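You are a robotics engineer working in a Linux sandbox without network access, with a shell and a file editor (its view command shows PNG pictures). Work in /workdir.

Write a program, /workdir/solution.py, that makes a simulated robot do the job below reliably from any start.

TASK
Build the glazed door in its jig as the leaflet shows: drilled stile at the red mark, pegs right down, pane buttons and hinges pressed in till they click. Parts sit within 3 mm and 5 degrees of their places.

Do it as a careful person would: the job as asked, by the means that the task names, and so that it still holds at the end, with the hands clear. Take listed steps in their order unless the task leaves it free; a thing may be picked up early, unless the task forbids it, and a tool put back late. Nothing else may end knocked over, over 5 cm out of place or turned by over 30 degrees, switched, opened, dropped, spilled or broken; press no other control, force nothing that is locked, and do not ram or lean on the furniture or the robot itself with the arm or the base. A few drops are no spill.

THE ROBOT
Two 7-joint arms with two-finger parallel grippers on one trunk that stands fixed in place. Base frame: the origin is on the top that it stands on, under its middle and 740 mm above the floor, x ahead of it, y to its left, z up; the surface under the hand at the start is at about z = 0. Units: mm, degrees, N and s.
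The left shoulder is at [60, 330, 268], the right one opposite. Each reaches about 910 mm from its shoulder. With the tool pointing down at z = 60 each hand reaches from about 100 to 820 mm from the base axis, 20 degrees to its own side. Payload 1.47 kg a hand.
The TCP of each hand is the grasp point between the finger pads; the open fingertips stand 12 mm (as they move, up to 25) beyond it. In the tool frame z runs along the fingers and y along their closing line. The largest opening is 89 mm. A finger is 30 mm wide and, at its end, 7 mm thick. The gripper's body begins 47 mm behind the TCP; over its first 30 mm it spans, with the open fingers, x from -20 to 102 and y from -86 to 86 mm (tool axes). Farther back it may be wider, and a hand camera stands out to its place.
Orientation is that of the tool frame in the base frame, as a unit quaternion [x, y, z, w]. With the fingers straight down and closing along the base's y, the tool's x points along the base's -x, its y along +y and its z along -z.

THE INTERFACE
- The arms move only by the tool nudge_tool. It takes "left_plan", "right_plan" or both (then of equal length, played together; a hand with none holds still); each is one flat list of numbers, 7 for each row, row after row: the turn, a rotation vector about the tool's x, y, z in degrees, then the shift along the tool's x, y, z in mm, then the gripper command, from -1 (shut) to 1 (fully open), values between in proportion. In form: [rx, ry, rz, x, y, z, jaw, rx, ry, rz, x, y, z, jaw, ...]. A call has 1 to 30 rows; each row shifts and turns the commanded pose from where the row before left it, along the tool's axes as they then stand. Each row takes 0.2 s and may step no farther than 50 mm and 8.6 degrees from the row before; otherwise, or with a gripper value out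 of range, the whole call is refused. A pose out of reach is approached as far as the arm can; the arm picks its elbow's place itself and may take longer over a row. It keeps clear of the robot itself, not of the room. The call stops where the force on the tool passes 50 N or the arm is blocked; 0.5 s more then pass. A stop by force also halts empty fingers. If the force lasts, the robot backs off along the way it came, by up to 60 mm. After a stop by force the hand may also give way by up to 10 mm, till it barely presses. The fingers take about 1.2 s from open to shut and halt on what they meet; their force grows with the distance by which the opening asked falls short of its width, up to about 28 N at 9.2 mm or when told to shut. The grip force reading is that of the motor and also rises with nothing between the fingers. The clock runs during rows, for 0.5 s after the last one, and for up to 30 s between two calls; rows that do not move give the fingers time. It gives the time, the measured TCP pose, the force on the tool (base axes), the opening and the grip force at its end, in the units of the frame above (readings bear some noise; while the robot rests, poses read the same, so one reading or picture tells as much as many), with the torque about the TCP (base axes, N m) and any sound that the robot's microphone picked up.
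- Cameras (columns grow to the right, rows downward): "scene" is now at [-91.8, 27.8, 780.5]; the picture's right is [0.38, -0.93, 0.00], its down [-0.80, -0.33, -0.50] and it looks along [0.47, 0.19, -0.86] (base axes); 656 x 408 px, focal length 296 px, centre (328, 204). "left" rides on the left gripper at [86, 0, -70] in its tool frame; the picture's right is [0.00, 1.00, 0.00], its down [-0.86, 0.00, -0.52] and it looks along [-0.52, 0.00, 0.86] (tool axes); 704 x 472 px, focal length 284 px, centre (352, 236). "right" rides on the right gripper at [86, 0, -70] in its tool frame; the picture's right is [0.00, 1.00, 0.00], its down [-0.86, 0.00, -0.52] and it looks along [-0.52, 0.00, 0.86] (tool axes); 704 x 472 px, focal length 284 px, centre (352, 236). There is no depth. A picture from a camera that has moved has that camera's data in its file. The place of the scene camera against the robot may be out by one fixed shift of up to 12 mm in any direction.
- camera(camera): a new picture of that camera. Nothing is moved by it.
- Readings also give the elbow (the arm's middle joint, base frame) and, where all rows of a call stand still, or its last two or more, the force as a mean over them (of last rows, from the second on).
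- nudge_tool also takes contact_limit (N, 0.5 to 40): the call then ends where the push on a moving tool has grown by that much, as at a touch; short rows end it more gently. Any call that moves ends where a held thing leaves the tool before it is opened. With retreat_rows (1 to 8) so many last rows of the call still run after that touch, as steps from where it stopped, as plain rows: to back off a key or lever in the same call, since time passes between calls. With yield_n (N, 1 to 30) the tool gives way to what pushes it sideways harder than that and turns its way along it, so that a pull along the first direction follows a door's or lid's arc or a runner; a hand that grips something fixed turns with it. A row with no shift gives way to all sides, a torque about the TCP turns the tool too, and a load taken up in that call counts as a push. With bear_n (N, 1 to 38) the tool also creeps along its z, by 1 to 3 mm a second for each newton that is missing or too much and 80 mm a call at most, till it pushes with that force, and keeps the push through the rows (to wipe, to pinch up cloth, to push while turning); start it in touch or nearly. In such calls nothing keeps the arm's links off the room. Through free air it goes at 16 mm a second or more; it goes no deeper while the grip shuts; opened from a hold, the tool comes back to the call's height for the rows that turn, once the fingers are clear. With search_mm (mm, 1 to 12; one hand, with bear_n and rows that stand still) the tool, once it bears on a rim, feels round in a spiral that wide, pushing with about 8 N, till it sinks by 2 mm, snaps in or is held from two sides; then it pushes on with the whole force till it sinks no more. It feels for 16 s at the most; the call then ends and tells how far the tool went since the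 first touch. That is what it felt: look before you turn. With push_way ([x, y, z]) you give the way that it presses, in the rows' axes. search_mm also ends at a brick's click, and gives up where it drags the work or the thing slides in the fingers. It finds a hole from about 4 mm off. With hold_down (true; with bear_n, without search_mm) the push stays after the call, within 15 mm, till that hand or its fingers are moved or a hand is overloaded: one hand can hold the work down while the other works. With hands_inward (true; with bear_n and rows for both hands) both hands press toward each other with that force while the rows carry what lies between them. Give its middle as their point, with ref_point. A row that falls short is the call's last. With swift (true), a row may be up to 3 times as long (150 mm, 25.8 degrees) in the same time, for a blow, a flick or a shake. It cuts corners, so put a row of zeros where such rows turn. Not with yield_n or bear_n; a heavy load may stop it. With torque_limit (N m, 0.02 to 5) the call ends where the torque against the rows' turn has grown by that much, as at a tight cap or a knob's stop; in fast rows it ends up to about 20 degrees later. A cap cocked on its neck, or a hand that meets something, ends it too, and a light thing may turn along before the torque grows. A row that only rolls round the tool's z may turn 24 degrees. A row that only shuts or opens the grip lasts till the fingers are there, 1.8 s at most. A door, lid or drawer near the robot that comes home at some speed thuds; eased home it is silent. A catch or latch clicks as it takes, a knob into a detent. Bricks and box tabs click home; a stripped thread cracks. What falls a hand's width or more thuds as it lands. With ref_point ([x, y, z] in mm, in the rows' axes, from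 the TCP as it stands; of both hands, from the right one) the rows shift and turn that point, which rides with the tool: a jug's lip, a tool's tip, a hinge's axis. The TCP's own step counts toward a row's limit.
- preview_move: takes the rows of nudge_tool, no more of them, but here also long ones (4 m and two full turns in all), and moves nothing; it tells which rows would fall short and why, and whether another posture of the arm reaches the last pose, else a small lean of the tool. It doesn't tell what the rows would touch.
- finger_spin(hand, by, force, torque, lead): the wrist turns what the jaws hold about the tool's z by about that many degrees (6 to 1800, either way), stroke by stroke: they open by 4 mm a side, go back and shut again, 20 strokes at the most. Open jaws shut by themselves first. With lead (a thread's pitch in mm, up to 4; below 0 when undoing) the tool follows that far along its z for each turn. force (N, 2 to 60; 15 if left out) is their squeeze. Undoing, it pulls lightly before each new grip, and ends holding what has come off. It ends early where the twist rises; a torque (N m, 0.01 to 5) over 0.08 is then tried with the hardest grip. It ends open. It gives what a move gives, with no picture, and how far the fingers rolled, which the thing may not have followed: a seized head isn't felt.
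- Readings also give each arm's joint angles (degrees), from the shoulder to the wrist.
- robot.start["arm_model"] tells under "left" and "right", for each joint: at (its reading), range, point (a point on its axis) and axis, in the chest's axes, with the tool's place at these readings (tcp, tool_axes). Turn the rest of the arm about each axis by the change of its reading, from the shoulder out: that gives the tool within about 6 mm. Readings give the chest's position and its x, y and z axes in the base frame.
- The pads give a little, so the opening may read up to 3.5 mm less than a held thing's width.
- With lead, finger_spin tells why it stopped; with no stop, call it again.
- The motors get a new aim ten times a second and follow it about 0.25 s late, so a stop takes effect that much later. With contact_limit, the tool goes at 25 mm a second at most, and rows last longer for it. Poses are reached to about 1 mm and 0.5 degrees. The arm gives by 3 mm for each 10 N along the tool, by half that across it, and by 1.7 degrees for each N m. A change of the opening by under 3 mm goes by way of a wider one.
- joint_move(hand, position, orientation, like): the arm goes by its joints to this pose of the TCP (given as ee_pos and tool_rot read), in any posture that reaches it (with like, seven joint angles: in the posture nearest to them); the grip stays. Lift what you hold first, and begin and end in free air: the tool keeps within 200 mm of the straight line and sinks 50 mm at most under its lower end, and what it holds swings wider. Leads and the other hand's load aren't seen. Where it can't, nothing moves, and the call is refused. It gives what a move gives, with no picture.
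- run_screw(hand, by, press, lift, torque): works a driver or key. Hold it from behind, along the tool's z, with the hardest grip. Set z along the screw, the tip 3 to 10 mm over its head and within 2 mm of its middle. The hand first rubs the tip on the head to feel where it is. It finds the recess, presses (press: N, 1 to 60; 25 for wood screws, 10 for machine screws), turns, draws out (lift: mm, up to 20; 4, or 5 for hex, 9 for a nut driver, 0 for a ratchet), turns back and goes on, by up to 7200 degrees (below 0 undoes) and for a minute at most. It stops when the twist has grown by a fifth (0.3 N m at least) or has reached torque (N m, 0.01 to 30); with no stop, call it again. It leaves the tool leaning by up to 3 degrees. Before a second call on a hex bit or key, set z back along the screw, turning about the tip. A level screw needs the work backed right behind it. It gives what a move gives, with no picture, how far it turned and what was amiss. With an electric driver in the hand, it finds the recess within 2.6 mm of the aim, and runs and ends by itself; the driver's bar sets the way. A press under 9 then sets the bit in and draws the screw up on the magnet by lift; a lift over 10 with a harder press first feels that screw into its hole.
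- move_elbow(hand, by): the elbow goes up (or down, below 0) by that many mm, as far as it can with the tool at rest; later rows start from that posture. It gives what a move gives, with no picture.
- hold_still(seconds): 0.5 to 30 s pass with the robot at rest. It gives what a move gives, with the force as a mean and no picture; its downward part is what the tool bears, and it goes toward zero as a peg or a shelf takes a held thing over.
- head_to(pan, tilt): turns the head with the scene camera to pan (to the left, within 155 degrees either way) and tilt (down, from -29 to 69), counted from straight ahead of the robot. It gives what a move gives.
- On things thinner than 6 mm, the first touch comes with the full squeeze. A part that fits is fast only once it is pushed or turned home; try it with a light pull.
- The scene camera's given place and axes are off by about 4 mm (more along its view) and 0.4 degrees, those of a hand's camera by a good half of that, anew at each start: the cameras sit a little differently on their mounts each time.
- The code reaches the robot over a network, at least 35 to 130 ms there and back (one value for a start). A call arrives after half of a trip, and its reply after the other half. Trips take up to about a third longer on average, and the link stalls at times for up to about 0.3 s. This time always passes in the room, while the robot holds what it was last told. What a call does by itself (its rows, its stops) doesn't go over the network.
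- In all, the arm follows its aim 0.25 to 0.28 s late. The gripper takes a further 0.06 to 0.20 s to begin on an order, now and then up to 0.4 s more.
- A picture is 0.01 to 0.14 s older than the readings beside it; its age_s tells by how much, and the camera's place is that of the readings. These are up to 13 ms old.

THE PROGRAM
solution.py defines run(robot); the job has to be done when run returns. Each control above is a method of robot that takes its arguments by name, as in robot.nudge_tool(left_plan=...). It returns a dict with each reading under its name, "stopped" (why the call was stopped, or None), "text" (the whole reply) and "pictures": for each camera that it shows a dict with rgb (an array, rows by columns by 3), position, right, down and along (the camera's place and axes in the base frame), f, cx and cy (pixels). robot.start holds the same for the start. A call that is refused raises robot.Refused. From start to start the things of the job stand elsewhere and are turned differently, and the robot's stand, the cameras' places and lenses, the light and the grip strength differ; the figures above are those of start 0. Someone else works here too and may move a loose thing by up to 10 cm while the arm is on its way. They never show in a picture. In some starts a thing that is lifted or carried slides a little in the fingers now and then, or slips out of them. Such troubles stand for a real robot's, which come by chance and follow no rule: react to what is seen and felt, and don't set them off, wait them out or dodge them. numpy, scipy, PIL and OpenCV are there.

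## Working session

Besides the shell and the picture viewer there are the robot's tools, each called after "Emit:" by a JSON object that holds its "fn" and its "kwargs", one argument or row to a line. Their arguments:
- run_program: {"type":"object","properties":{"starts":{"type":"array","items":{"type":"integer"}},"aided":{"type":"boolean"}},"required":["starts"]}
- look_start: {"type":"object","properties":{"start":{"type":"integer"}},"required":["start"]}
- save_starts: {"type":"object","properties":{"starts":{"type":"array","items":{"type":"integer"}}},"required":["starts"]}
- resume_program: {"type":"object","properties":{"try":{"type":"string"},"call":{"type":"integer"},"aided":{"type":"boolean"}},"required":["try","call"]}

Start 0 reads:
time: 0.0
left_ee_pos: [377.0, 268.4, 315.4]
left_tool_rot: [-0.001, 1.0, 0.0, 0.0]
left_ft_force: [0.4, -0.3, -0.2]
left_moment: [-0.01, 0.03, 0.0]
left_grip_width: 88.9
left_gripper_force: 0.0
left_joint angles: [64.4, -41.8, -37.6, 129.4, -24.1, 86.3, -143.8]
left_elbow: [18.8, 492.3, 516.3]
right_ee_pos: [387.8, -53.8, 345.1]
right_tool_rot: [0.0, 1.0, 0.0, 0.0]
right_ft_force: [-0.8, 0.0, -0.2]
right_moment: [-0.02, -0.03, 0.01]
right_grip_width: 88.7
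right_gripper_force: 0.1
right_joint angles: [35.4, -9.7, 4.2, 108.2, 0.7, 81.5, -140.6]
right_elbow: [62.1, -329.3, 565.8]
chest position: [0.0, 0.1, 268.1]
chest axes: [[1.0, 0.0004, 0.0], [-0.0004, 1.0, 0.0], [0.0, 0.0, 1.0]]
head pan, tilt: [22.2, 59.7]
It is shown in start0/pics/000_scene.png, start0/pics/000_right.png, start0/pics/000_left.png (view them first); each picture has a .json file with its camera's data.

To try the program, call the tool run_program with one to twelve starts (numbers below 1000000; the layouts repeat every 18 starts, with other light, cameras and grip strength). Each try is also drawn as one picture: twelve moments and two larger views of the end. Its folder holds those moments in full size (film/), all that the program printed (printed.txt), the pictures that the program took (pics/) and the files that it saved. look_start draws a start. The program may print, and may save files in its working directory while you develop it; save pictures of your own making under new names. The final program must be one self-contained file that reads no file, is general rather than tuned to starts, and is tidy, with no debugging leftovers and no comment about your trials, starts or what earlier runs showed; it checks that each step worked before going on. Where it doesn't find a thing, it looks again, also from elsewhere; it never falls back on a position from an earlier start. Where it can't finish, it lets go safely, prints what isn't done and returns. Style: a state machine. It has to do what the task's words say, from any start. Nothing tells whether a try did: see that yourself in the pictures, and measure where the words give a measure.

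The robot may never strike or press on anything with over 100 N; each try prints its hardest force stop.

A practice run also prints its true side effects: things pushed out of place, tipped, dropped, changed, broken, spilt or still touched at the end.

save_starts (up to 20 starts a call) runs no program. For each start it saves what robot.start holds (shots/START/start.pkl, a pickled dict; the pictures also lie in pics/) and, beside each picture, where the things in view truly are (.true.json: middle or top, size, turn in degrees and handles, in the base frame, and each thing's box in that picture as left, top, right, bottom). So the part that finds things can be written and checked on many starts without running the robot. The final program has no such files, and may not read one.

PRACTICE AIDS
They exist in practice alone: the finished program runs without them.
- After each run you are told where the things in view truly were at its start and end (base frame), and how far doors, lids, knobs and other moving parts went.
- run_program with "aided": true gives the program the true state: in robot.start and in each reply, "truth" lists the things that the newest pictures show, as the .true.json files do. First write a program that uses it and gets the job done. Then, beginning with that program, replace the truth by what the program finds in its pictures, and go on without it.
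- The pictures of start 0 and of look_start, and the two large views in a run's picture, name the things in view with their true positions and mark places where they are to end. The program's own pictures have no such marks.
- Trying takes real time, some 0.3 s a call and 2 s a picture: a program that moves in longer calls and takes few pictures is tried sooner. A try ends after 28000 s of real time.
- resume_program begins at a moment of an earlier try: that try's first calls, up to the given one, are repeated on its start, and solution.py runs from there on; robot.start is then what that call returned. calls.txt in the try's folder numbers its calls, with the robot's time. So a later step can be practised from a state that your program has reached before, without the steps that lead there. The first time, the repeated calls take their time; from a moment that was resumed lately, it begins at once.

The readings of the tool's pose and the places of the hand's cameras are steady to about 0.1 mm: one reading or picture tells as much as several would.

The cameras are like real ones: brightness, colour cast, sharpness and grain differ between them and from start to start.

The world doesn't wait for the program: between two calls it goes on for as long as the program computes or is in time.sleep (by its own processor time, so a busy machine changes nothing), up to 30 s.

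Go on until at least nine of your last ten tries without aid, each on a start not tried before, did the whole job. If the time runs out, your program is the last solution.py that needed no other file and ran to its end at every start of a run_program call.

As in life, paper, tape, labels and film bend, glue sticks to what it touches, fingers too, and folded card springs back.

```bash
cd /workdir; ls -laR . | head -50; cat start0/pics/*.json; nproc; free -g
```

```text
.:
total 16
drwxr-xr-x  4 agent agent 4096 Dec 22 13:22 .
drwxr-xr-x 22 root  root  4096 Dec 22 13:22 ..
drwxr-xr-x  2 agent agent 4096 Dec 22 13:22 pics
drwxr-xr-x  3 agent agent 4096 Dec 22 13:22 start0

./pics:
total 8
drwxr-xr-x 2 agent agent 4096 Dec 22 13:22 .
drwxr-xr-x 4 agent agent 4096 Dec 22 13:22 ..

./start0:
total 12
drwxr-xr-x 3 agent agent 4096 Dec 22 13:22 .
drwxr-xr-x 4 agent agent 4096 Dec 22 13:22 ..
drwxr-xr-x 2 agent agent 4096 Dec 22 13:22 pics

./start0/pics:
total 1208
drwxr-xr-x 2 agent agent   4096 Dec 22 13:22 .
drwxr-xr-x 3 agent agent   4096 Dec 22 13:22 ..
-rw-r--r-- 1 agent agent    191 Jan  1  1970 000_left.json
-rw-r--r-- 1 agent agent 426860 Jan  1  1970 000_left.png
-rw-r--r-- 1 agent agent    191 Jan  1  1970 000_right.json
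-rw-r--r-- 1 agent agent 436903 Jan  1  1970 000_right.png
-rw-r--r-- 1 agent agent    194 Jan  1  1970 000_scene.json
-rw-r--r-- 1 agent agent 344701 Jan  1  1970 000_scene.png
{"position": [290.6, 268.0, 386.0], "right": [-0.0015, 1.0, 0.0002], "down": [0.8564, 0.0012, 0.5162], "along": [0.5162, 0.001, -0.8564], "f": 284.5, "cx": 352.0, "cy": 236.0, "age_s": 0.091}{"position": [302.0, -54.4, 414.9], "right": [-0.0017, 1.0, 0.0001], "down": [0.8562, 0.0014, 0.5166], "along": [0.5166, 0.001, -0.8562], "f": 284.5, "cx": 352.0, "cy": 236.0, "age_s": 0.086}{"position": [-91.8, 27.8, 780.5], "right": [0.3783, -0.9257, 0.0], "down": [-0.7993, -0.3266, -0.5044], "along": [0.4669, 0.1908, -0.8635], "f": 296.5, "cx": 328.0, "cy": 204.0, "age_s": 0.072}2
               total        used        free      shared  buff/cache   available
Mem:               3           0           3           0           0           3
Swap:              0           0           0
```

View /workdir/start0/pics/000_scene.png

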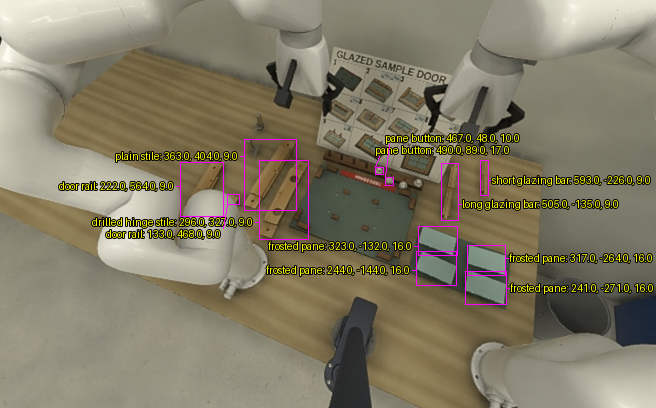

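View /workdir/start0/pics/000_right.png

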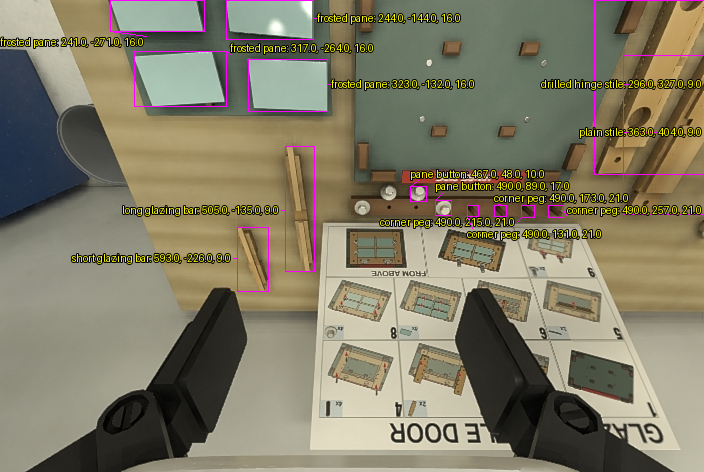

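View /workdir/start0/pics/000_left.png

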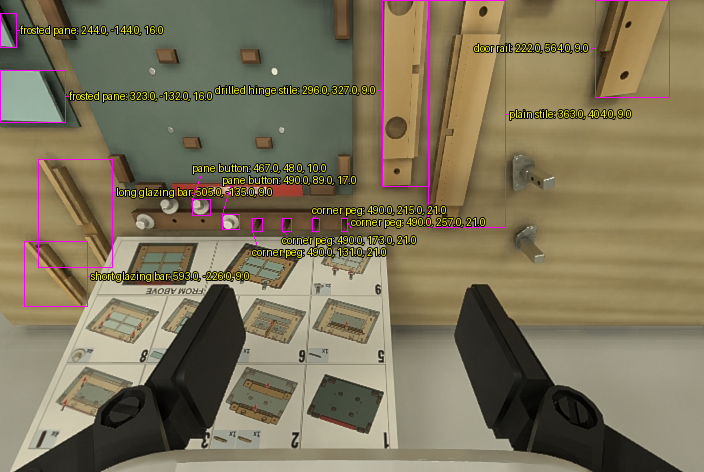

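Emit:
{"fn": "save_starts", "kwargs": {
  "starts": [0,1,2,3,4,5,6,7,8,9,10,11,12,13,14,15,16,17]
}}

```text
shots/0: start.pkl, pics/000_scene.true.json, pics/000_right.true.json, pics/000_left.true.json
shots/1: start.pkl, pics/000_scene.true.json, pics/000_right.true.json, pics/000_left.true.json
shots/2: start.pkl, pics/000_scene.true.json, pics/000_right.true.json, pics/000_left.true.json
shots/3: start.pkl, pics/000_scene.true.json, pics/000_right.true.json, pics/000_left.true.json
shots/4: start.pkl, pics/000_scene.true.json, pics/000_right.true.json, pics/000_left.true.json
shots/5: start.pkl, pics/000_scene.true.json, pics/000_right.true.json, pics/000_left.true.json
shots/6: start.pkl, pics/000_scene.true.json, pics/000_right.true.json, pics/000_left.true.json
shots/7: start.pkl, pics/000_scene.true.json, pics/000_right.true.json, pics/000_left.true.json
shots/8: start.pkl, pics/000_scene.true.json, pics/000_right.true.json, pics/000_left.true.json
shots/9: start.pkl, pics/000_scene.true.json, pics/000_right.true.json, pics/000_left.true.json
shots/10: start.pkl, pics/000_scene.true.json, pics/000_right.true.json, pics/000_left.true.json
shots/11: start.pkl, pics/000_scene.true.json, pics/000_right.true.json, pics/000_left.true.json
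shots/12: start.pkl, pics/000_scene.true.json, pics/000_right.true.json, pics/000_left.true.json
shots/13: start.pkl, pics/000_scene.true.json, pics/000_right.true.json, pics/000_left.true.json
shots/14: start.pkl, pics/000_scene.true.json, pics/000_right.true.json, pics/000_left.true.json
shots/15: start.pkl, pics/000_scene.true.json, pics/000_right.true.json, pics/000_left.true.json
shots/16: start.pkl, pics/000_scene.true.json, pics/000_right.true.json, pics/000_left.true.json
shots/17: start.pkl, pics/000_scene.true.json, pics/000_right.true.json, pics/000_left.true.json
```

Emit:
{"fn": "look_start", "kwargs": {
  "start": 1
}}

```text
time: 0.0
left_ee_pos: [437.8, 304.7, 281.6]
left_tool_rot: [0.0, 1.0, 0.0, 0.0]
left_ft_force: [-0.4, 0.2, -0.7]
left_moment: [0.02, 0.01, 0.01]
left_grip_width: 88.9
left_gripper_force: 0.1
left_joint angles: [26.4, -20.5, -19.5, 127.3, -7.1, 72.2, -169.8]
left_elbow: [16.3, 368.9, 559.2]
right_ee_pos: [373.1, -118.7, 342.9]
right_tool_rot: [0.0, 1.0, 0.0, 0.0]
right_ft_force: [0.1, 1.4, 0.0]
right_moment: [0.04, 0.04, -0.01]
right_grip_width: 88.8
right_gripper_force: 0.1
right_joint angles: [61.1, -21.4, -22.0, 117.6, -7.9, 82.4, -138.5]
right_elbow: [46.8, -392.3, 561.1]
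chest position: [0.0, 0.1, 267.9]
chest axes: [[1.0, 0.0004, 0.0], [-0.0004, 1.0, 0.0], [0.0, 0.0, 1.0]]
head pan, tilt: [14.0, 60.1]
pictures: runs/002_start1/pics/000_scene.png, runs/002_start1/pics/000_right.png, runs/002_start1/pics/000_left.png
```

```bash
cd /workdir; ls -R shots/0; cat shots/0/pics/000_scene.true.json; echo; cat shots/0/pics/000_left.true.json; python3 -c "
import pickle
d=pickle.load(open('shots/0/start.pkl','rb'))
for k,v in d.items():
    if k!='pictures': print(k,':',v)
print({k:{a:(b if a!='rgb' else b.shape) for a,b in v.items()} for k,v in d['pictures'].items()})
"; python3 -c "import cv2,scipy,numpy,sys;print(cv2.__version__,scipy.__version__,numpy.__version__,sys.version)"; pip list 2>/dev/null
```

```text
shots/0:
pics
start.pkl

shots/0/pics:
000_left.json
000_left.png
000_left.true.json
000_right.json
000_right.png
000_right.true.json
000_scene.json
000_scene.png
000_scene.true.json
{"time_s": 0.0, "things": [{"name": "drilled hinge stile", "centre": [296.0, 327.0, 9.0], "size": [280.0, 46.0, 18.0], "yaw": -177.0, "tilt": 0, "foot_top_z": [0.0, 18.0], "box": [259, 160, 308, 239]}, {"name": "plain stile", "centre": [363.0, 404.0, 9.0], "size": [280.0, 46.0, 18.0], "yaw": 0.0, "tilt": 0, "foot_top_z": [0.0, 18.0], "box": [244, 139, 296, 210]}, {"name": "door rail", "centre": [133.0, 468.0, 9.0], "size": [200.0, 46.0, 18.0], "yaw": -180.0, "tilt": 0, "foot_top_z": [0.0, 18.0], "box": [227, 194, 239, 204]}, {"name": "door rail", "centre": [222.0, 564.0, 9.0], "size": [200.0, 46.0, 18.0], "yaw": 7.0, "tilt": 0, "foot_top_z": [0.0, 18.0], "box": [180, 162, 223, 216]}, {"name": "long glazing bar", "centre": [505.0, -135.0, 9.0], "size": [215.0, 20.0, 18.0], "yaw": -178.0, "tilt": 0, "foot_top_z": [0.0, 18.0], "box": [441, 163, 458, 220]}, {"name":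 "short glazing bar", "centre": [593.0, -226.0, 9.0], "size": [135.0, 20.0, 18.0], "yaw": 7.0, "tilt": 0, "foot_top_z": [0.0, 18.0], "box": [480, 160, 488, 195]}, {"name": "corner peg", "centre": [490.0, 257.0, 21.0], "size": [8.0, 8.0, 34.0], "yaw": -90.0, "tilt": 0, "foot_top_z": [4.0, 38.0]}, {"name": "frosted pane", "centre": [244.0, -144.0, 16.0], "size": [94.0, 54.0, 4.0], "yaw": -94.0, "tilt": 0, "foot_top_z": [14.0, 18.0], "box": [416, 251, 456, 285]}, {"name": "corner peg", "centre": [490.0, 215.0, 21.0], "size": [8.0, 8.0, 34.0], "yaw": -90.0, "tilt": 0, "foot_top_z": [4.0, 38.0]}, {"name": "frosted pane", "centre": [241.0, -271.0, 16.0], "size": [94.0, 54.0, 4.0], "yaw": -90.0, "tilt": 0, "foot_top_z": [14.0, 18.0], "box": [465, 271, 506, 304]}, {"name": "corner peg", "centre": [490.0, 173.0, 21.0], "size": [8.0, 8.0, 34.0], "yaw": -90.0, "tilt": 0, "foot_top_z": [4.0, 38.0]}, {"name": "frosted pane", "centre": [323.0, -132.0, 16.0], "size": [94.0, 54.0, 4.0], "yaw": -92.0, "tilt": 0, "foot_top_z": [14.0, 18.0], "box": [418, 226, 457, 255]}, {"name": "corner peg", "centre": [490.0, 131.0, 21.0], "size": [8.0, 8.0, 34.0], "yaw": -90.0, "tilt": 0, "foot_top_z": [4.0, 38.0]}, {"name": "frosted pane", "centre": [317.0, -264.0, 16.0], "size": [94.0, 54.0, 4.0], "yaw": -87.0, "tilt": 0, "foot_top_z": [14.0, 18.0], "box": [467, 245, 505, 275]}, {"name": "pane button", "centre": [490.0, 89.0, 17.0], "size": [24.0, 24.0, 22.0], "yaw": -90.0, "tilt": 0, "foot_top_z": [6.0, 28.0], "box": [375, 167, 383, 174]}, {"name": "pane button", "centre": [467.0, 48.0, 10.0], "size": [24.0, 24.0, 22.0], "yaw": 4.0, "tilt": 42, "foot_top_z": [-6.0, 27.0], "box": [385, 177, 393, 185]}]}
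{"time_s": 0.0, "things": [{"name": "drilled hinge stile", "centre": [296.0, 327.0, 9.0], "size": [280.0, 46.0, 18.0], "yaw": -177.0, "tilt": 0, "foot_top_z": [0.0, 18.0], "box": [382, 0, 429, 186]}, {"name": "plain stile", "centre": [363.0, 404.0, 9.0], "size": [280.0, 46.0, 18.0], "yaw": 0.0, "tilt": 0, "foot_top_z": [0.0, 18.0], "box": [428, 0, 505, 227]}, {"name": "door rail", "centre": [133.0, 468.0, 9.0], "size": [200.0, 46.0, 18.0], "yaw": -180.0, "tilt": 0, "foot_top_z": [0.0, 18.0]}, {"name": "door rail", "centre": [222.0, 564.0, 9.0], "size": [200.0, 46.0, 18.0], "yaw": 7.0, "tilt": 0, "foot_top_z": [0.0, 18.0], "box": [595, 0, 669, 97]}, {"name": "long glazing bar", "centre": [505.0, -135.0, 9.0], "size": [215.0, 20.0, 18.0], "yaw": -178.0, "tilt": 0, "foot_top_z": [0.0, 18.0], "box": [38, 159, 112, 267]}, {"name": "short glazing bar", "centre": [593.0, -226.0, 9.0], "size": [135.0, 20.0, 18.0], "yaw": 7.0, "tilt": 0, "foot_top_z": [0.0, 18.0], "box": [24, 241, 87, 306]}, {"name": "corner peg", "centre": [490.0, 257.0, 21.0], "size": [8.0, 8.0, 34.0], "yaw": -90.0, "tilt": 0, "foot_top_z": [4.0, 38.0], "box": [341, 218, 347, 231]}, {"name": "frosted pane", "centre": [244.0, -144.0, 16.0], "size": [94.0, 54.0, 4.0], "yaw": -94.0, "tilt": 0, "foot_top_z": [14.0, 18.0], "box": [0, 13, 16, 47]}, {"name": "corner peg", "centre": [490.0, 215.0, 21.0], "size": [8.0, 8.0, 34.0], "yaw": -90.0, "tilt": 0, "foot_top_z": [4.0, 38.0], "box": [312, 218, 319, 231]}, {"name": "frosted pane", "centre": [241.0, -271.0, 16.0], "size": [94.0, 54.0, 4.0], "yaw": -90.0, "tilt": 0, "foot_top_z": [14.0, 18.0]}, {"name": "corner peg", "centre": [490.0, 173.0, 21.0], "size": [8.0, 8.0, 34.0], "yaw": -90.0, "tilt": 0, "foot_top_z": [4.0, 38.0], "box": [282, 218, 291, 231]}, {"name": "frosted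 pane", "centre": [323.0, -132.0, 16.0], "size": [94.0, 54.0, 4.0], "yaw": -92.0, "tilt": 0, "foot_top_z": [14.0, 18.0], "box": [0, 70, 65, 122]}, {"name": "corner peg", "centre": [490.0, 131.0, 21.0], "size": [8.0, 8.0, 34.0], "yaw": -90.0, "tilt": 0, "foot_top_z": [4.0, 38.0], "box": [252, 218, 262, 231]}, {"name": "frosted pane", "centre": [317.0, -264.0, 16.0], "size": [94.0, 54.0, 4.0], "yaw": -87.0, "tilt": 0, "foot_top_z": [14.0, 18.0]}, {"name": "pane button", "centre": [490.0, 89.0, 17.0], "size": [24.0, 24.0, 22.0], "yaw": -90.0, "tilt": 0, "foot_top_z": [6.0, 28.0], "box": [222, 214, 239, 229]}, {"name": "pane button", "centre": [467.0, 48.0, 10.0], "size": [24.0, 24.0, 22.0], "yaw": 4.0, "tilt": 42, "foot_top_z": [-6.0, 27.0], "box": [192, 199, 210, 215]}]}stopped : None
text : time: 0.0
left_ee_pos: [377.0, 268.4, 315.4]
left_tool_rot: [-0.001, 1.0, 0.0, 0.0]
left_ft_force: [0.4, -0.3, -0.2]
left_moment: [-0.01, 0.03, 0.0]
left_grip_width: 88.9
left_gripper_force: 0.0
left_joint angles: [64.4, -41.8, -37.6, 129.4, -24.1, 86.3, -143.8]
left_elbow: [18.8, 492.3, 516.3]
right_ee_pos: [387.8, -53.8, 345.1]
right_tool_rot: [0.0, 1.0, 0.0, 0.0]
right_ft_force: [-0.8, 0.0, -0.2]
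right_moment: [-0.02, -0.03, 0.01]
right_grip_width: 88.7
right_gripper_force: 0.1
right_joint angles: [35.4, -9.7, 4.2, 108.2, 0.7, 81.5, -140.6]
right_elbow: [62.1, -329.3, 565.8]
chest position: [0.0, 0.1, 268.1]
chest axes: [[1.0, 0.0004, 0.0], [-0.0004, 1.0, 0.0], [0.0, 0.0, 1.0]]
head pan, tilt: [22.2, 59.7]
time : 0.0
left_ee_pos : [377.0, 268.4, 315.4]
left_tool_rot : [-0.001, 1.0, 0.0, 0.0]
left_ft_force : [0.4, -0.3, -0.2]
left_moment : [-0.01, 0.03, 0.0]
left_grip_width : 88.9
left_gripper_force : 0.0
left_joint angles : [64.4, -41.8, -37.6, 129.4, -24.1, 86.3, -143.8]
left_elbow : [18.8, 492.3, 516.3]
right_ee_pos : [387.8, -53.8, 345.1]
right_tool_rot : [0.0, 1.0, 0.0, 0.0]
right_ft_force : [-0.8, 0.0, -0.2]
right_moment : [-0.02, -0.03, 0.01]
right_grip_width : 88.7
right_gripper_force : 0.1
right_joint angles : [35.4, -9.7, 4.2, 108.2, 0.7, 81.5, -140.6]
right_elbow : [62.1, -329.3, 565.8]
chest position : [0.0, 0.1, 268.1]
chest axes : [[1.0, 0.0004, 0.0], [-0.0004, 1.0, 0.0], [0.0, 0.0, 1.0]]
head pan, tilt : [22.2, 59.7]
arm_model : {'left': {'at': [64.4, -41.81, -37.63, 129.43, -24.05, 86.26, -143.78], 'range': [[-175.0, 175.0], [-116.0, 118.0], [-175.0, 175.0], [-3.0, 181.0], [-175.0, 175.0], [-95.0, 178.0], [-175.0, 175.0]], 'point': [[60.0, 330.0, 0.0], [60.0, 330.0, 0.0], [-24.4, 506.1, 218.4], [17.9, 492.0, 246.2], [316.1, 313.0, 294.3], [316.1, 313.0, 294.3], [377.4, 268.1, 197.3]], 'axis': [[0.0, 0.0, -1.0], [0.9018, 0.4321, 0.0], [0.2881, -0.6012, -0.7454], [0.5175, 0.7527, -0.407], [-0.8053, 0.5892, 0.0656], [0.5905, 0.8071, -0.0004], [0.0005, 0.0001, 1.0]], 'slides': [False, False, False, False, False, False, False], 'tcp': [377.3, 268.1, 47.5], 'tool_axes': [[-1.0, -0.0005, 0.0005], [-0.0005, 1.0, -0.0001], [-0.0005, -0.0001, -1.0]]}, 'right':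 {'at': [35.39, -9.72, 4.24, 108.16, 0.73, 81.53, -140.56], 'range': [[-175.0, 175.0], [-116.0, 118.0], [-175.0, 175.0], [-3.0, 181.0], [-175.0, 175.0], [-95.0, 178.0], [-175.0, 175.0]], 'point': [[60.0, -330.0, 0.0], [60.0, -330.0, 0.0], [19.7, -358.7, 288.8], [59.5, -325.6, 297.7], [329.2, -102.3, 323.9], [329.2, -102.3, 323.9], [387.9, -53.9, 226.9]], 'axis': [[0.0, 0.0, 1.0], [-0.5792, 0.8152, 0.0], [-0.1376, -0.0978, 0.9856], [-0.637, 0.7707, -0.0125], [0.7636, 0.6287, -0.1473], [-0.6356, 0.772, 0.0001], [0.0, 0.0001, -1.0]], 'slides': [False, False, False, False, False, False, False], 'tcp': [387.9, -53.9, 77.1], 'tool_axes': [[-1.0, -0.0004, 0.0], [-0.0004, 1.0, 0.0001], [0.0, 0.0001, -1.0]]}}
{'scene': {'position': array([-91.8,  27.8, 780.5]), 'right': array([ 0.3783, -0.9257,  0.    ]), 'down': array([-0.7993, -0.3266, -0.5044]), 'along': array([ 0.4669,  0.1908, -0.8635]), 'f': 296.5, 'cx': 328.0, 'cy': 204.0, 'age_s': 0.072, 'rgb': (408, 656, 3)}, 'right': {'position': array([302. , -54.4, 414.9]), 'right': array([-1.7e-03,  1.0e+00,  1.0e-04]), 'down': array([0.8562, 0.0014, 0.5166]), 'along': array([ 0.5166,  0.001 , -0.8562]), 'f': 284.5, 'cx': 352.0, 'cy': 236.0, 'age_s': 0.086, 'rgb': (472, 704, 3)}, 'left': {'position': array([290.6, 268. , 386. ]), 'right': array([-1.5e-03,  1.0e+00,  2.0e-04]), 'down': array([0.8564, 0.0012, 0.5162]), 'along': array([ 0.5162,  0.001 , -0.8564]), 'f': 284.5, 'cx': 352.0, 'cy': 236.0, 'age_s': 0.091, 'rgb': (472, 704, 3)}}
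4.12.0 1.16.1 2.3.5 3.13.15 (main, Aug  5 2026, 12:25:43) [GCC 15.3.0]
```

View /workdir/runs/002_start1/pics/000_scene.png

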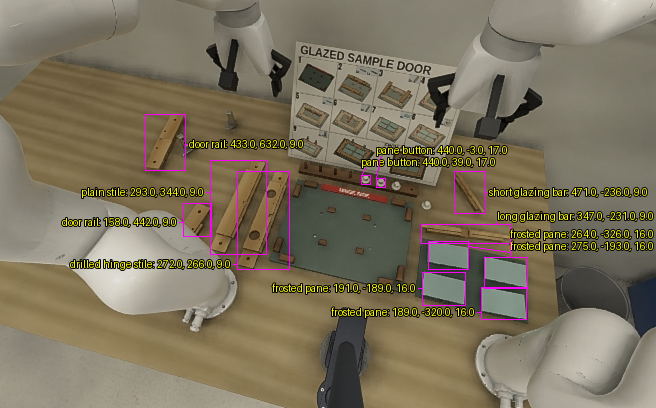

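```bash
cd /workdir; mkdir -p dev view; cat > dev/sheet.py <<'E'
import pickle, numpy as np, cv2, json
ims=[]
for s in range(18):
    d=pickle.load(open(f'shots/{s}/start.pkl','rb'))
    im=d['pictures']['scene']['rgb'][:,:,::-1].copy()
    cv2.putText(im,str(s),(5,25),0,1,(0,0,255),2)
    ims.append(im)
    th={}
    for c in ['scene','left','right']:
        for t in json.load(open(f'shots/{s}/pics/000_{c}.true.json'))['things']:
            th[(t['name'],tuple(t['centre']))]=t
    print('==',s,d['left_ee_pos'],d['right_ee_pos'],d['head pan, tilt'],d['chest position'],[ (k,v['f']) for k,v in d['pictures'].items()])
    for k in sorted(th): print('   ',k,th[k]['size'],th[k]['yaw'],th[k]['tilt'])
for i in range(3):
    g=np.vstack([np.hstack(ims[i*6+j*2:i*6+j*2+2]) for j in range(3)])
    cv2.imwrite(f'view/sheet{i}.png',g)
E
python3 dev/sheet.py > view/truth.txt; head -90 view/truth.txt; grep == view/truth.txt
```

```text
== 0 [377.0, 268.4, 315.4] [387.8, -53.8, 345.1] [22.2, 59.7] [0.0, 0.1, 268.1] [('scene', 296.5), ('right', 284.5), ('left', 284.5)]
    ('corner peg', (490.0, 131.0, 21.0)) [8.0, 8.0, 34.0] -90.0 0
    ('corner peg', (490.0, 173.0, 21.0)) [8.0, 8.0, 34.0] -90.0 0
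    ('corner peg', (490.0, 215.0, 21.0)) [8.0, 8.0, 34.0] -90.0 0
    ('corner peg', (490.0, 257.0, 21.0)) [8.0, 8.0, 34.0] -90.0 0
    ('door rail', (133.0, 468.0, 9.0)) [200.0, 46.0, 18.0] -180.0 0
    ('door rail', (222.0, 564.0, 9.0)) [200.0, 46.0, 18.0] 7.0 0
    ('drilled hinge stile', (296.0, 327.0, 9.0)) [280.0, 46.0, 18.0] -177.0 0
    ('frosted pane', (241.0, -271.0, 16.0)) [94.0, 54.0, 4.0] -90.0 0
    ('frosted pane', (244.0, -144.0, 16.0)) [94.0, 54.0, 4.0] -94.0 0
    ('frosted pane', (317.0, -264.0, 16.0)) [94.0, 54.0, 4.0] -87.0 0
    ('frosted pane', (323.0, -132.0, 16.0)) [94.0, 54.0, 4.0] -92.0 0
    ('long glazing bar', (505.0, -135.0, 9.0)) [215.0, 20.0, 18.0] -178.0 0
    ('pane button', (467.0, 48.0, 10.0)) [24.0, 24.0, 22.0] 4.0 42
    ('pane button', (490.0, 89.0, 17.0)) [24.0, 24.0, 22.0] -90.0 0
    ('plain stile', (363.0, 404.0, 9.0)) [280.0, 46.0, 18.0] 0.0 0
    ('short glazing bar', (593.0, -226.0, 9.0)) [135.0, 20.0, 18.0] 7.0 0
== 1 [437.8, 304.7, 281.6] [373.1, -118.7, 342.9] [14.0, 60.1] [0.0, 0.1, 267.9] [('scene', 336.5), ('right', 284.5), ('left', 284.5)]
    ('corner peg', (440.0, 81.0, 21.0)) [8.0, 8.0, 34.0] -90.0 0
    ('corner peg', (440.0, 123.0, 21.0)) [8.0, 8.0, 34.0] -90.0 0
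    ('corner peg', (440.0, 165.0, 21.0)) [8.0, 8.0, 34.0] -90.0 0
    ('corner peg', (440.0, 207.0, 21.0)) [8.0, 8.0, 34.0] -90.0 0
    ('door rail', (158.0, 442.0, 9.0)) [200.0, 46.0, 18.0] -9.0 0
    ('door rail', (433.0, 632.0, 9.0)) [200.0, 46.0, 18.0] -174.0 0
    ('drilled hinge stile', (272.0, 266.0, 9.0)) [280.0, 46.0, 18.0] 0.0 0
    ('frosted pane', (189.0, -320.0, 16.0)) [94.0, 54.0, 4.0] -87.0 0
    ('frosted pane', (191.0, -189.0, 16.0)) [94.0, 54.0, 4.0] -90.0 0
    ('frosted pane', (264.0, -326.0, 16.0)) [94.0, 54.0, 4.0] -89.0 0
    ('frosted pane', (275.0, -193.0, 16.0)) [94.0, 54.0, 4.0] -87.0 0
    ('long glazing bar', (347.0, -231.0, 9.0)) [215.0, 20.0, 18.0] -84.0 0
    ('pane button', (440.0, -3.0, 17.0)) [24.0, 24.0, 22.0] -90.0 0
    ('pane button', (440.0, 39.0, 17.0)) [24.0, 24.0, 22.0] -90.0 0
    ('plain stile', (293.0, 344.0, 9.0)) [280.0, 46.0, 18.0] -1.0 0
    ('short glazing bar', (471.0, -236.0, 9.0)) [135.0, 20.0, 18.0] 34.0 0
== 2 [466.0, 261.9, 245.2] [435.5, -156.7, 258.2] [19.3, 60.6] [-0.0, 0.1, 268.3] [('scene', 311.4), ('right', 284.5), ('left', 284.5)]
    ('corner peg', (440.0, 81.0, 21.0)) [8.0, 8.0, 34.0] -90.0 0
    ('corner peg', (440.0, 123.0, 21.0)) [8.0, 8.0, 34.0] -90.0 0
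    ('corner peg', (440.0, 165.0, 21.0)) [8.0, 8.0, 34.0] -90.0 0
    ('corner peg', (440.0, 207.0, 21.0)) [8.0, 8.0, 34.0] -90.0 0
    ('door rail', (251.0, 411.0, 9.0)) [200.0, 46.0, 18.0] 5.0 0
    ('door rail', (306.0, 580.0, 9.0)) [200.0, 46.0, 18.0] 120.0 0
    ('drilled hinge stile', (274.0, 267.0, 9.0)) [280.0, 46.0, 18.0] 0.0 0
    ('frosted pane', (193.0, -183.0, 16.0)) [94.0, 54.0, 4.0] -95.0 0
    ('frosted pane', (204.0, -314.0, 16.0)) [94.0, 54.0, 4.0] -83.0 0
    ('frosted pane', (280.0, -329.0, 16.0)) [94.0, 54.0, 4.0] -91.0 0
    ('frosted pane', (280.0, -184.0, 16.0)) [94.0, 54.0, 4.0] -93.0 0
    ('long glazing bar', (351.0, -245.0, 9.0)) [215.0, 20.0, 18.0] -92.0 0
    ('pane button', (440.0, -3.0, 17.0)) [24.0, 24.0, 22.0] -90.0 0
    ('pane button', (440.0, 39.0, 17.0)) [24.0, 24.0, 22.0] -90.0 0
    ('plain stile', (323.0, 337.0, 9.0)) [280.0, 46.0, 18.0] 0.0 0
    ('short glazing bar', (402.0, -209.0, 9.0)) [135.0, 20.0, 18.0] -94.0 0
== 3 [380.2, 264.4, 323.7] [476.5, -117.4, 278.0] [17.8, 61.1] [0.3, -0.1, 267.9] [('scene', 325.8), ('right', 284.5), ('left', 284.5)]
    ('corner peg', (440.0, 81.0, 21.0)) [8.0, 8.0, 34.0] -90.0 0
    ('corner peg', (440.0, 123.0, 21.0)) [8.0, 8.0, 34.0] -90.0 0
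    ('corner peg', (440.0, 165.0, 21.0)) [8.0, 8.0, 34.0] -90.0 0
    ('corner peg', (440.0, 207.0, 21.0)) [8.0, 8.0, 34.0] -90.0 0
    ('door rail', (240.0, 422.0, 9.0)) [200.0, 46.0, 18.0] -1.0 0
    ('drilled hinge stile', (254.0, 262.0, 9.0)) [280.0, 46.0, 18.0] 3.0 0
    ('frosted pane', (205.0, -181.0, 16.0)) [94.0, 54.0, 4.0] -90.0 0
    ('frosted pane', (207.0, -324.0, 16.0)) [94.0, 54.0, 4.0] -90.0 0
    ('frosted pane', (279.0, -189.0, 16.0)) [94.0, 54.0, 4.0] -90.0 0
    ('frosted pane', (282.0, -327.0, 16.0)) [94.0, 54.0, 4.0] -89.0 0
    ('long glazing bar', (358.0, -267.0, 9.0)) [215.0, 20.0, 18.0] -92.0 0
    ('pane button', (408.0, -54.0, 10.0)) [24.0, 24.0, 22.0] -119.0 38
    ('pane button', (414.0, -14.0, 10.0)) [24.0, 24.0, 22.0] 24.0 38
    ('pane button', (440.0, 39.0, 17.0)) [24.0, 24.0, 22.0] -90.0 0
    ('plain stile', (292.0, 351.0, 9.0)) [280.0, 46.0, 18.0] -2.0 0
    ('short glazing bar', (517.0, -288.0, 9.0)) [135.0, 20.0, 18.0] -120.0 0
== 4 [511.4, 12.4, 270.6] [386.9, -466.9, 352.4] [-11.7, 59.6] [0.0, -0.2, 268.0] [('scene', 284.9), ('right', 284.5), ('left', 284.5)]
    ('corner peg', (483.0, -73.0, 21.0)) [8.0, 8.0, 34.0] -45.0 0
    ('corner peg', (513.0, -103.0, 21.0)) [8.0, 8.0, 34.0] -45.0 0
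    ('corner peg', (542.0, -132.0, 21.0)) [8.0, 8.0, 34.0] -45.0 0
    ('corner peg', (572.0, -162.0, 21.0)) [8.0, 8.0, 34.0] -45.0 0
    ('door rail', (124.0, -36.0, 9.0)) [200.0, 46.0, 18.0] 46.0 0
    ('door rail', (198.0, -58.0, 9.0)) [200.0, 46.0, 18.0] 45.0 0
    ('drilled hinge stile', (330.0, -131.0, 9.0)) [280.0, 46.0, 18.0] -132.0 0
    ('frosted pane', (583.0, -531.0, 16.0)) [94.0, 54.0, 4.0] -46.0 0
    ('frosted pane', (649.0, -467.0, 16.0)) [94.0, 54.0, 4.0] -45.0 0
    ('frosted pane', (685.0, -606.0, 16.0)) [94.0, 54.0, 4.0] -42.0 0
    ('frosted pane', (742.0, -560.0, 16.0)) [94.0, 54.0, 4.0] -45.0 0
    ('long glazing bar', (782.0, -654.0, 9.0)) [215.0, 20.0, 18.0] -131.0 0
    ('pane button', (602.0, -192.0, 17.0)) [24.0, 24.0, 22.0] -45.0 0
    ('pane button', (631.0, -221.0, 17.0)) [24.0, 24.0, 22.0] -45.0 0
    ('plain stile', (289.0, -70.0, 9.0)) [280.0, 46.0, 18.0] 45.0 0
    ('short glazing bar', (831.0, -402.0, 9.0)) [135.0, 20.0, 18.0] -47.0 0
== 5 [389.6, 249.8, 309.8] [387.9, -52.4, 338.9] [13.9, 57.7] [-0.2, 0.0, 268.0] [('scene', 322.0), ('right', 284.5), ('left', 284.5)]
    ('corner peg', (490.0, 131.0, 21.0)) [8.0, 8.0, 34.0] -90.0 0
    ('corner peg', (490.0, 173.0, 21.0)) [8.0, 8.0, 34.0] -90.0 0
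    ('corner peg', (490.0, 215.0, 21.0)) [8.0, 8.0, 34.0] -90.0 0
    ('corner peg', (490.0, 257.0, 21.0)) [8.0, 8.0, 34.0] -90.0 0
== 0 [377.0, 268.4, 315.4] [387.8, -53.8, 345.1] [22.2, 59.7] [0.0, 0.1, 268.1] [('scene', 296.5), ('right', 284.5), ('left', 284.5)]
== 1 [437.8, 304.7, 281.6] [373.1, -118.7, 342.9] [14.0, 60.1] [0.0, 0.1, 267.9] [('scene', 336.5), ('right', 284.5), ('left', 284.5)]
== 2 [466.0, 261.9, 245.2] [435.5, -156.7, 258.2] [19.3, 60.6] [-0.0, 0.1, 268.3] [('scene', 311.4), ('right', 284.5), ('left', 284.5)]
== 3 [380.2, 264.4, 323.7] [476.5, -117.4, 278.0] [17.8, 61.1] [0.3, -0.1, 267.9] [('scene', 325.8), ('right', 284.5), ('left', 284.5)]
== 4 [511.4, 12.4, 270.6] [386.9, -466.9, 352.4] [-11.7, 59.6] [0.0, -0.2, 268.0] [('scene', 284.9), ('right', 284.5), ('left', 284.5)]
== 5 [389.6, 249.8, 309.8] [387.9, -52.4, 338.9] [13.9, 57.7] [-0.2, 0.0, 268.0] [('scene', 322.0), ('right', 284.5), ('left', 284.5)]
== 6 [401.3, 231.0, 296.7] [452.5, -96.9, 280.0] [9.9, 56.8] [-0.2, -0.0, 267.8] [('scene', 335.7), ('right', 284.5), ('left', 284.5)]
== 7 [462.6, -8.2, 298.3] [395.9, -464.5, 329.9] [-17.9, 59.0] [-0.0, -0.0, 267.9] [('scene', 301.7), ('right', 284.5), ('left', 284.5)]
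== 8 [375.2, 271.0, 343.4] [388.6, -47.9, 297.9] [18.0, 59.9] [-0.2, 0.0, 267.9] [('scene', 296.8), ('right', 284.5), ('left', 284.5)]
== 9 [406.0, 222.2, 308.4] [428.6, -174.7, 291.9] [18.2, 61.1] [-0.1, -0.0, 268.0] [('scene', 326.8), ('right', 284.5), ('left', 284.5)]
== 10 [368.9, 131.1, 340.1] [431.7, -166.6, 255.5] [7.3, 57.1] [0.2, -0.2, 268.0] [('scene', 253.9), ('right', 284.5), ('left', 284.5)]
== 11 [402.7, 228.0, 305.0] [365.1, -142.1, 331.1] [8.4, 59.7] [0.1, -0.0, 268.0] [('scene', 245.8), ('right', 284.5), ('left', 284.5)]
== 12 [412.2, 210.3, 271.7] [423.5, -186.3, 298.4] [3.9, 62.5] [-0.1, 0.0, 268.1] [('scene', 303.1), ('right', 284.5), ('left', 284.5)]
== 13 [389.0, 44.7, 301.6] [371.2, -276.9, 302.9] [-8.9, 63.8] [-0.1, 0.1, 267.9] [('scene', 259.7), ('right', 284.5), ('left', 284.5)]
== 14 [388.5, -48.3, 289.9] [186.4, -709.9, 314.6] [-25.9, 61.9] [0.1, 0.1, 267.9] [('scene', 275.1), ('right', 284.5), ('left', 284.5)]
== 15 [415.2, 204.9, 323.5] [372.2, -121.3, 327.2] [12.6, 59.8] [0.1, 0.0, 267.9] [('scene', 297.8), ('right', 284.5), ('left', 284.5)]
== 16 [414.9, 205.0, 321.1] [440.3, -143.3, 273.0] [5.0, 58.8] [0.0, -0.0, 267.9] [('scene', 294.5), ('right', 284.5), ('left', 284.5)]
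== 17 [403.9, 226.3, 311.6] [382.9, -82.2, 288.8] [14.9, 63.2] [0.0, -0.0, 268.0] [('scene', 250.9), ('right', 284.5), ('left', 284.5)]
```

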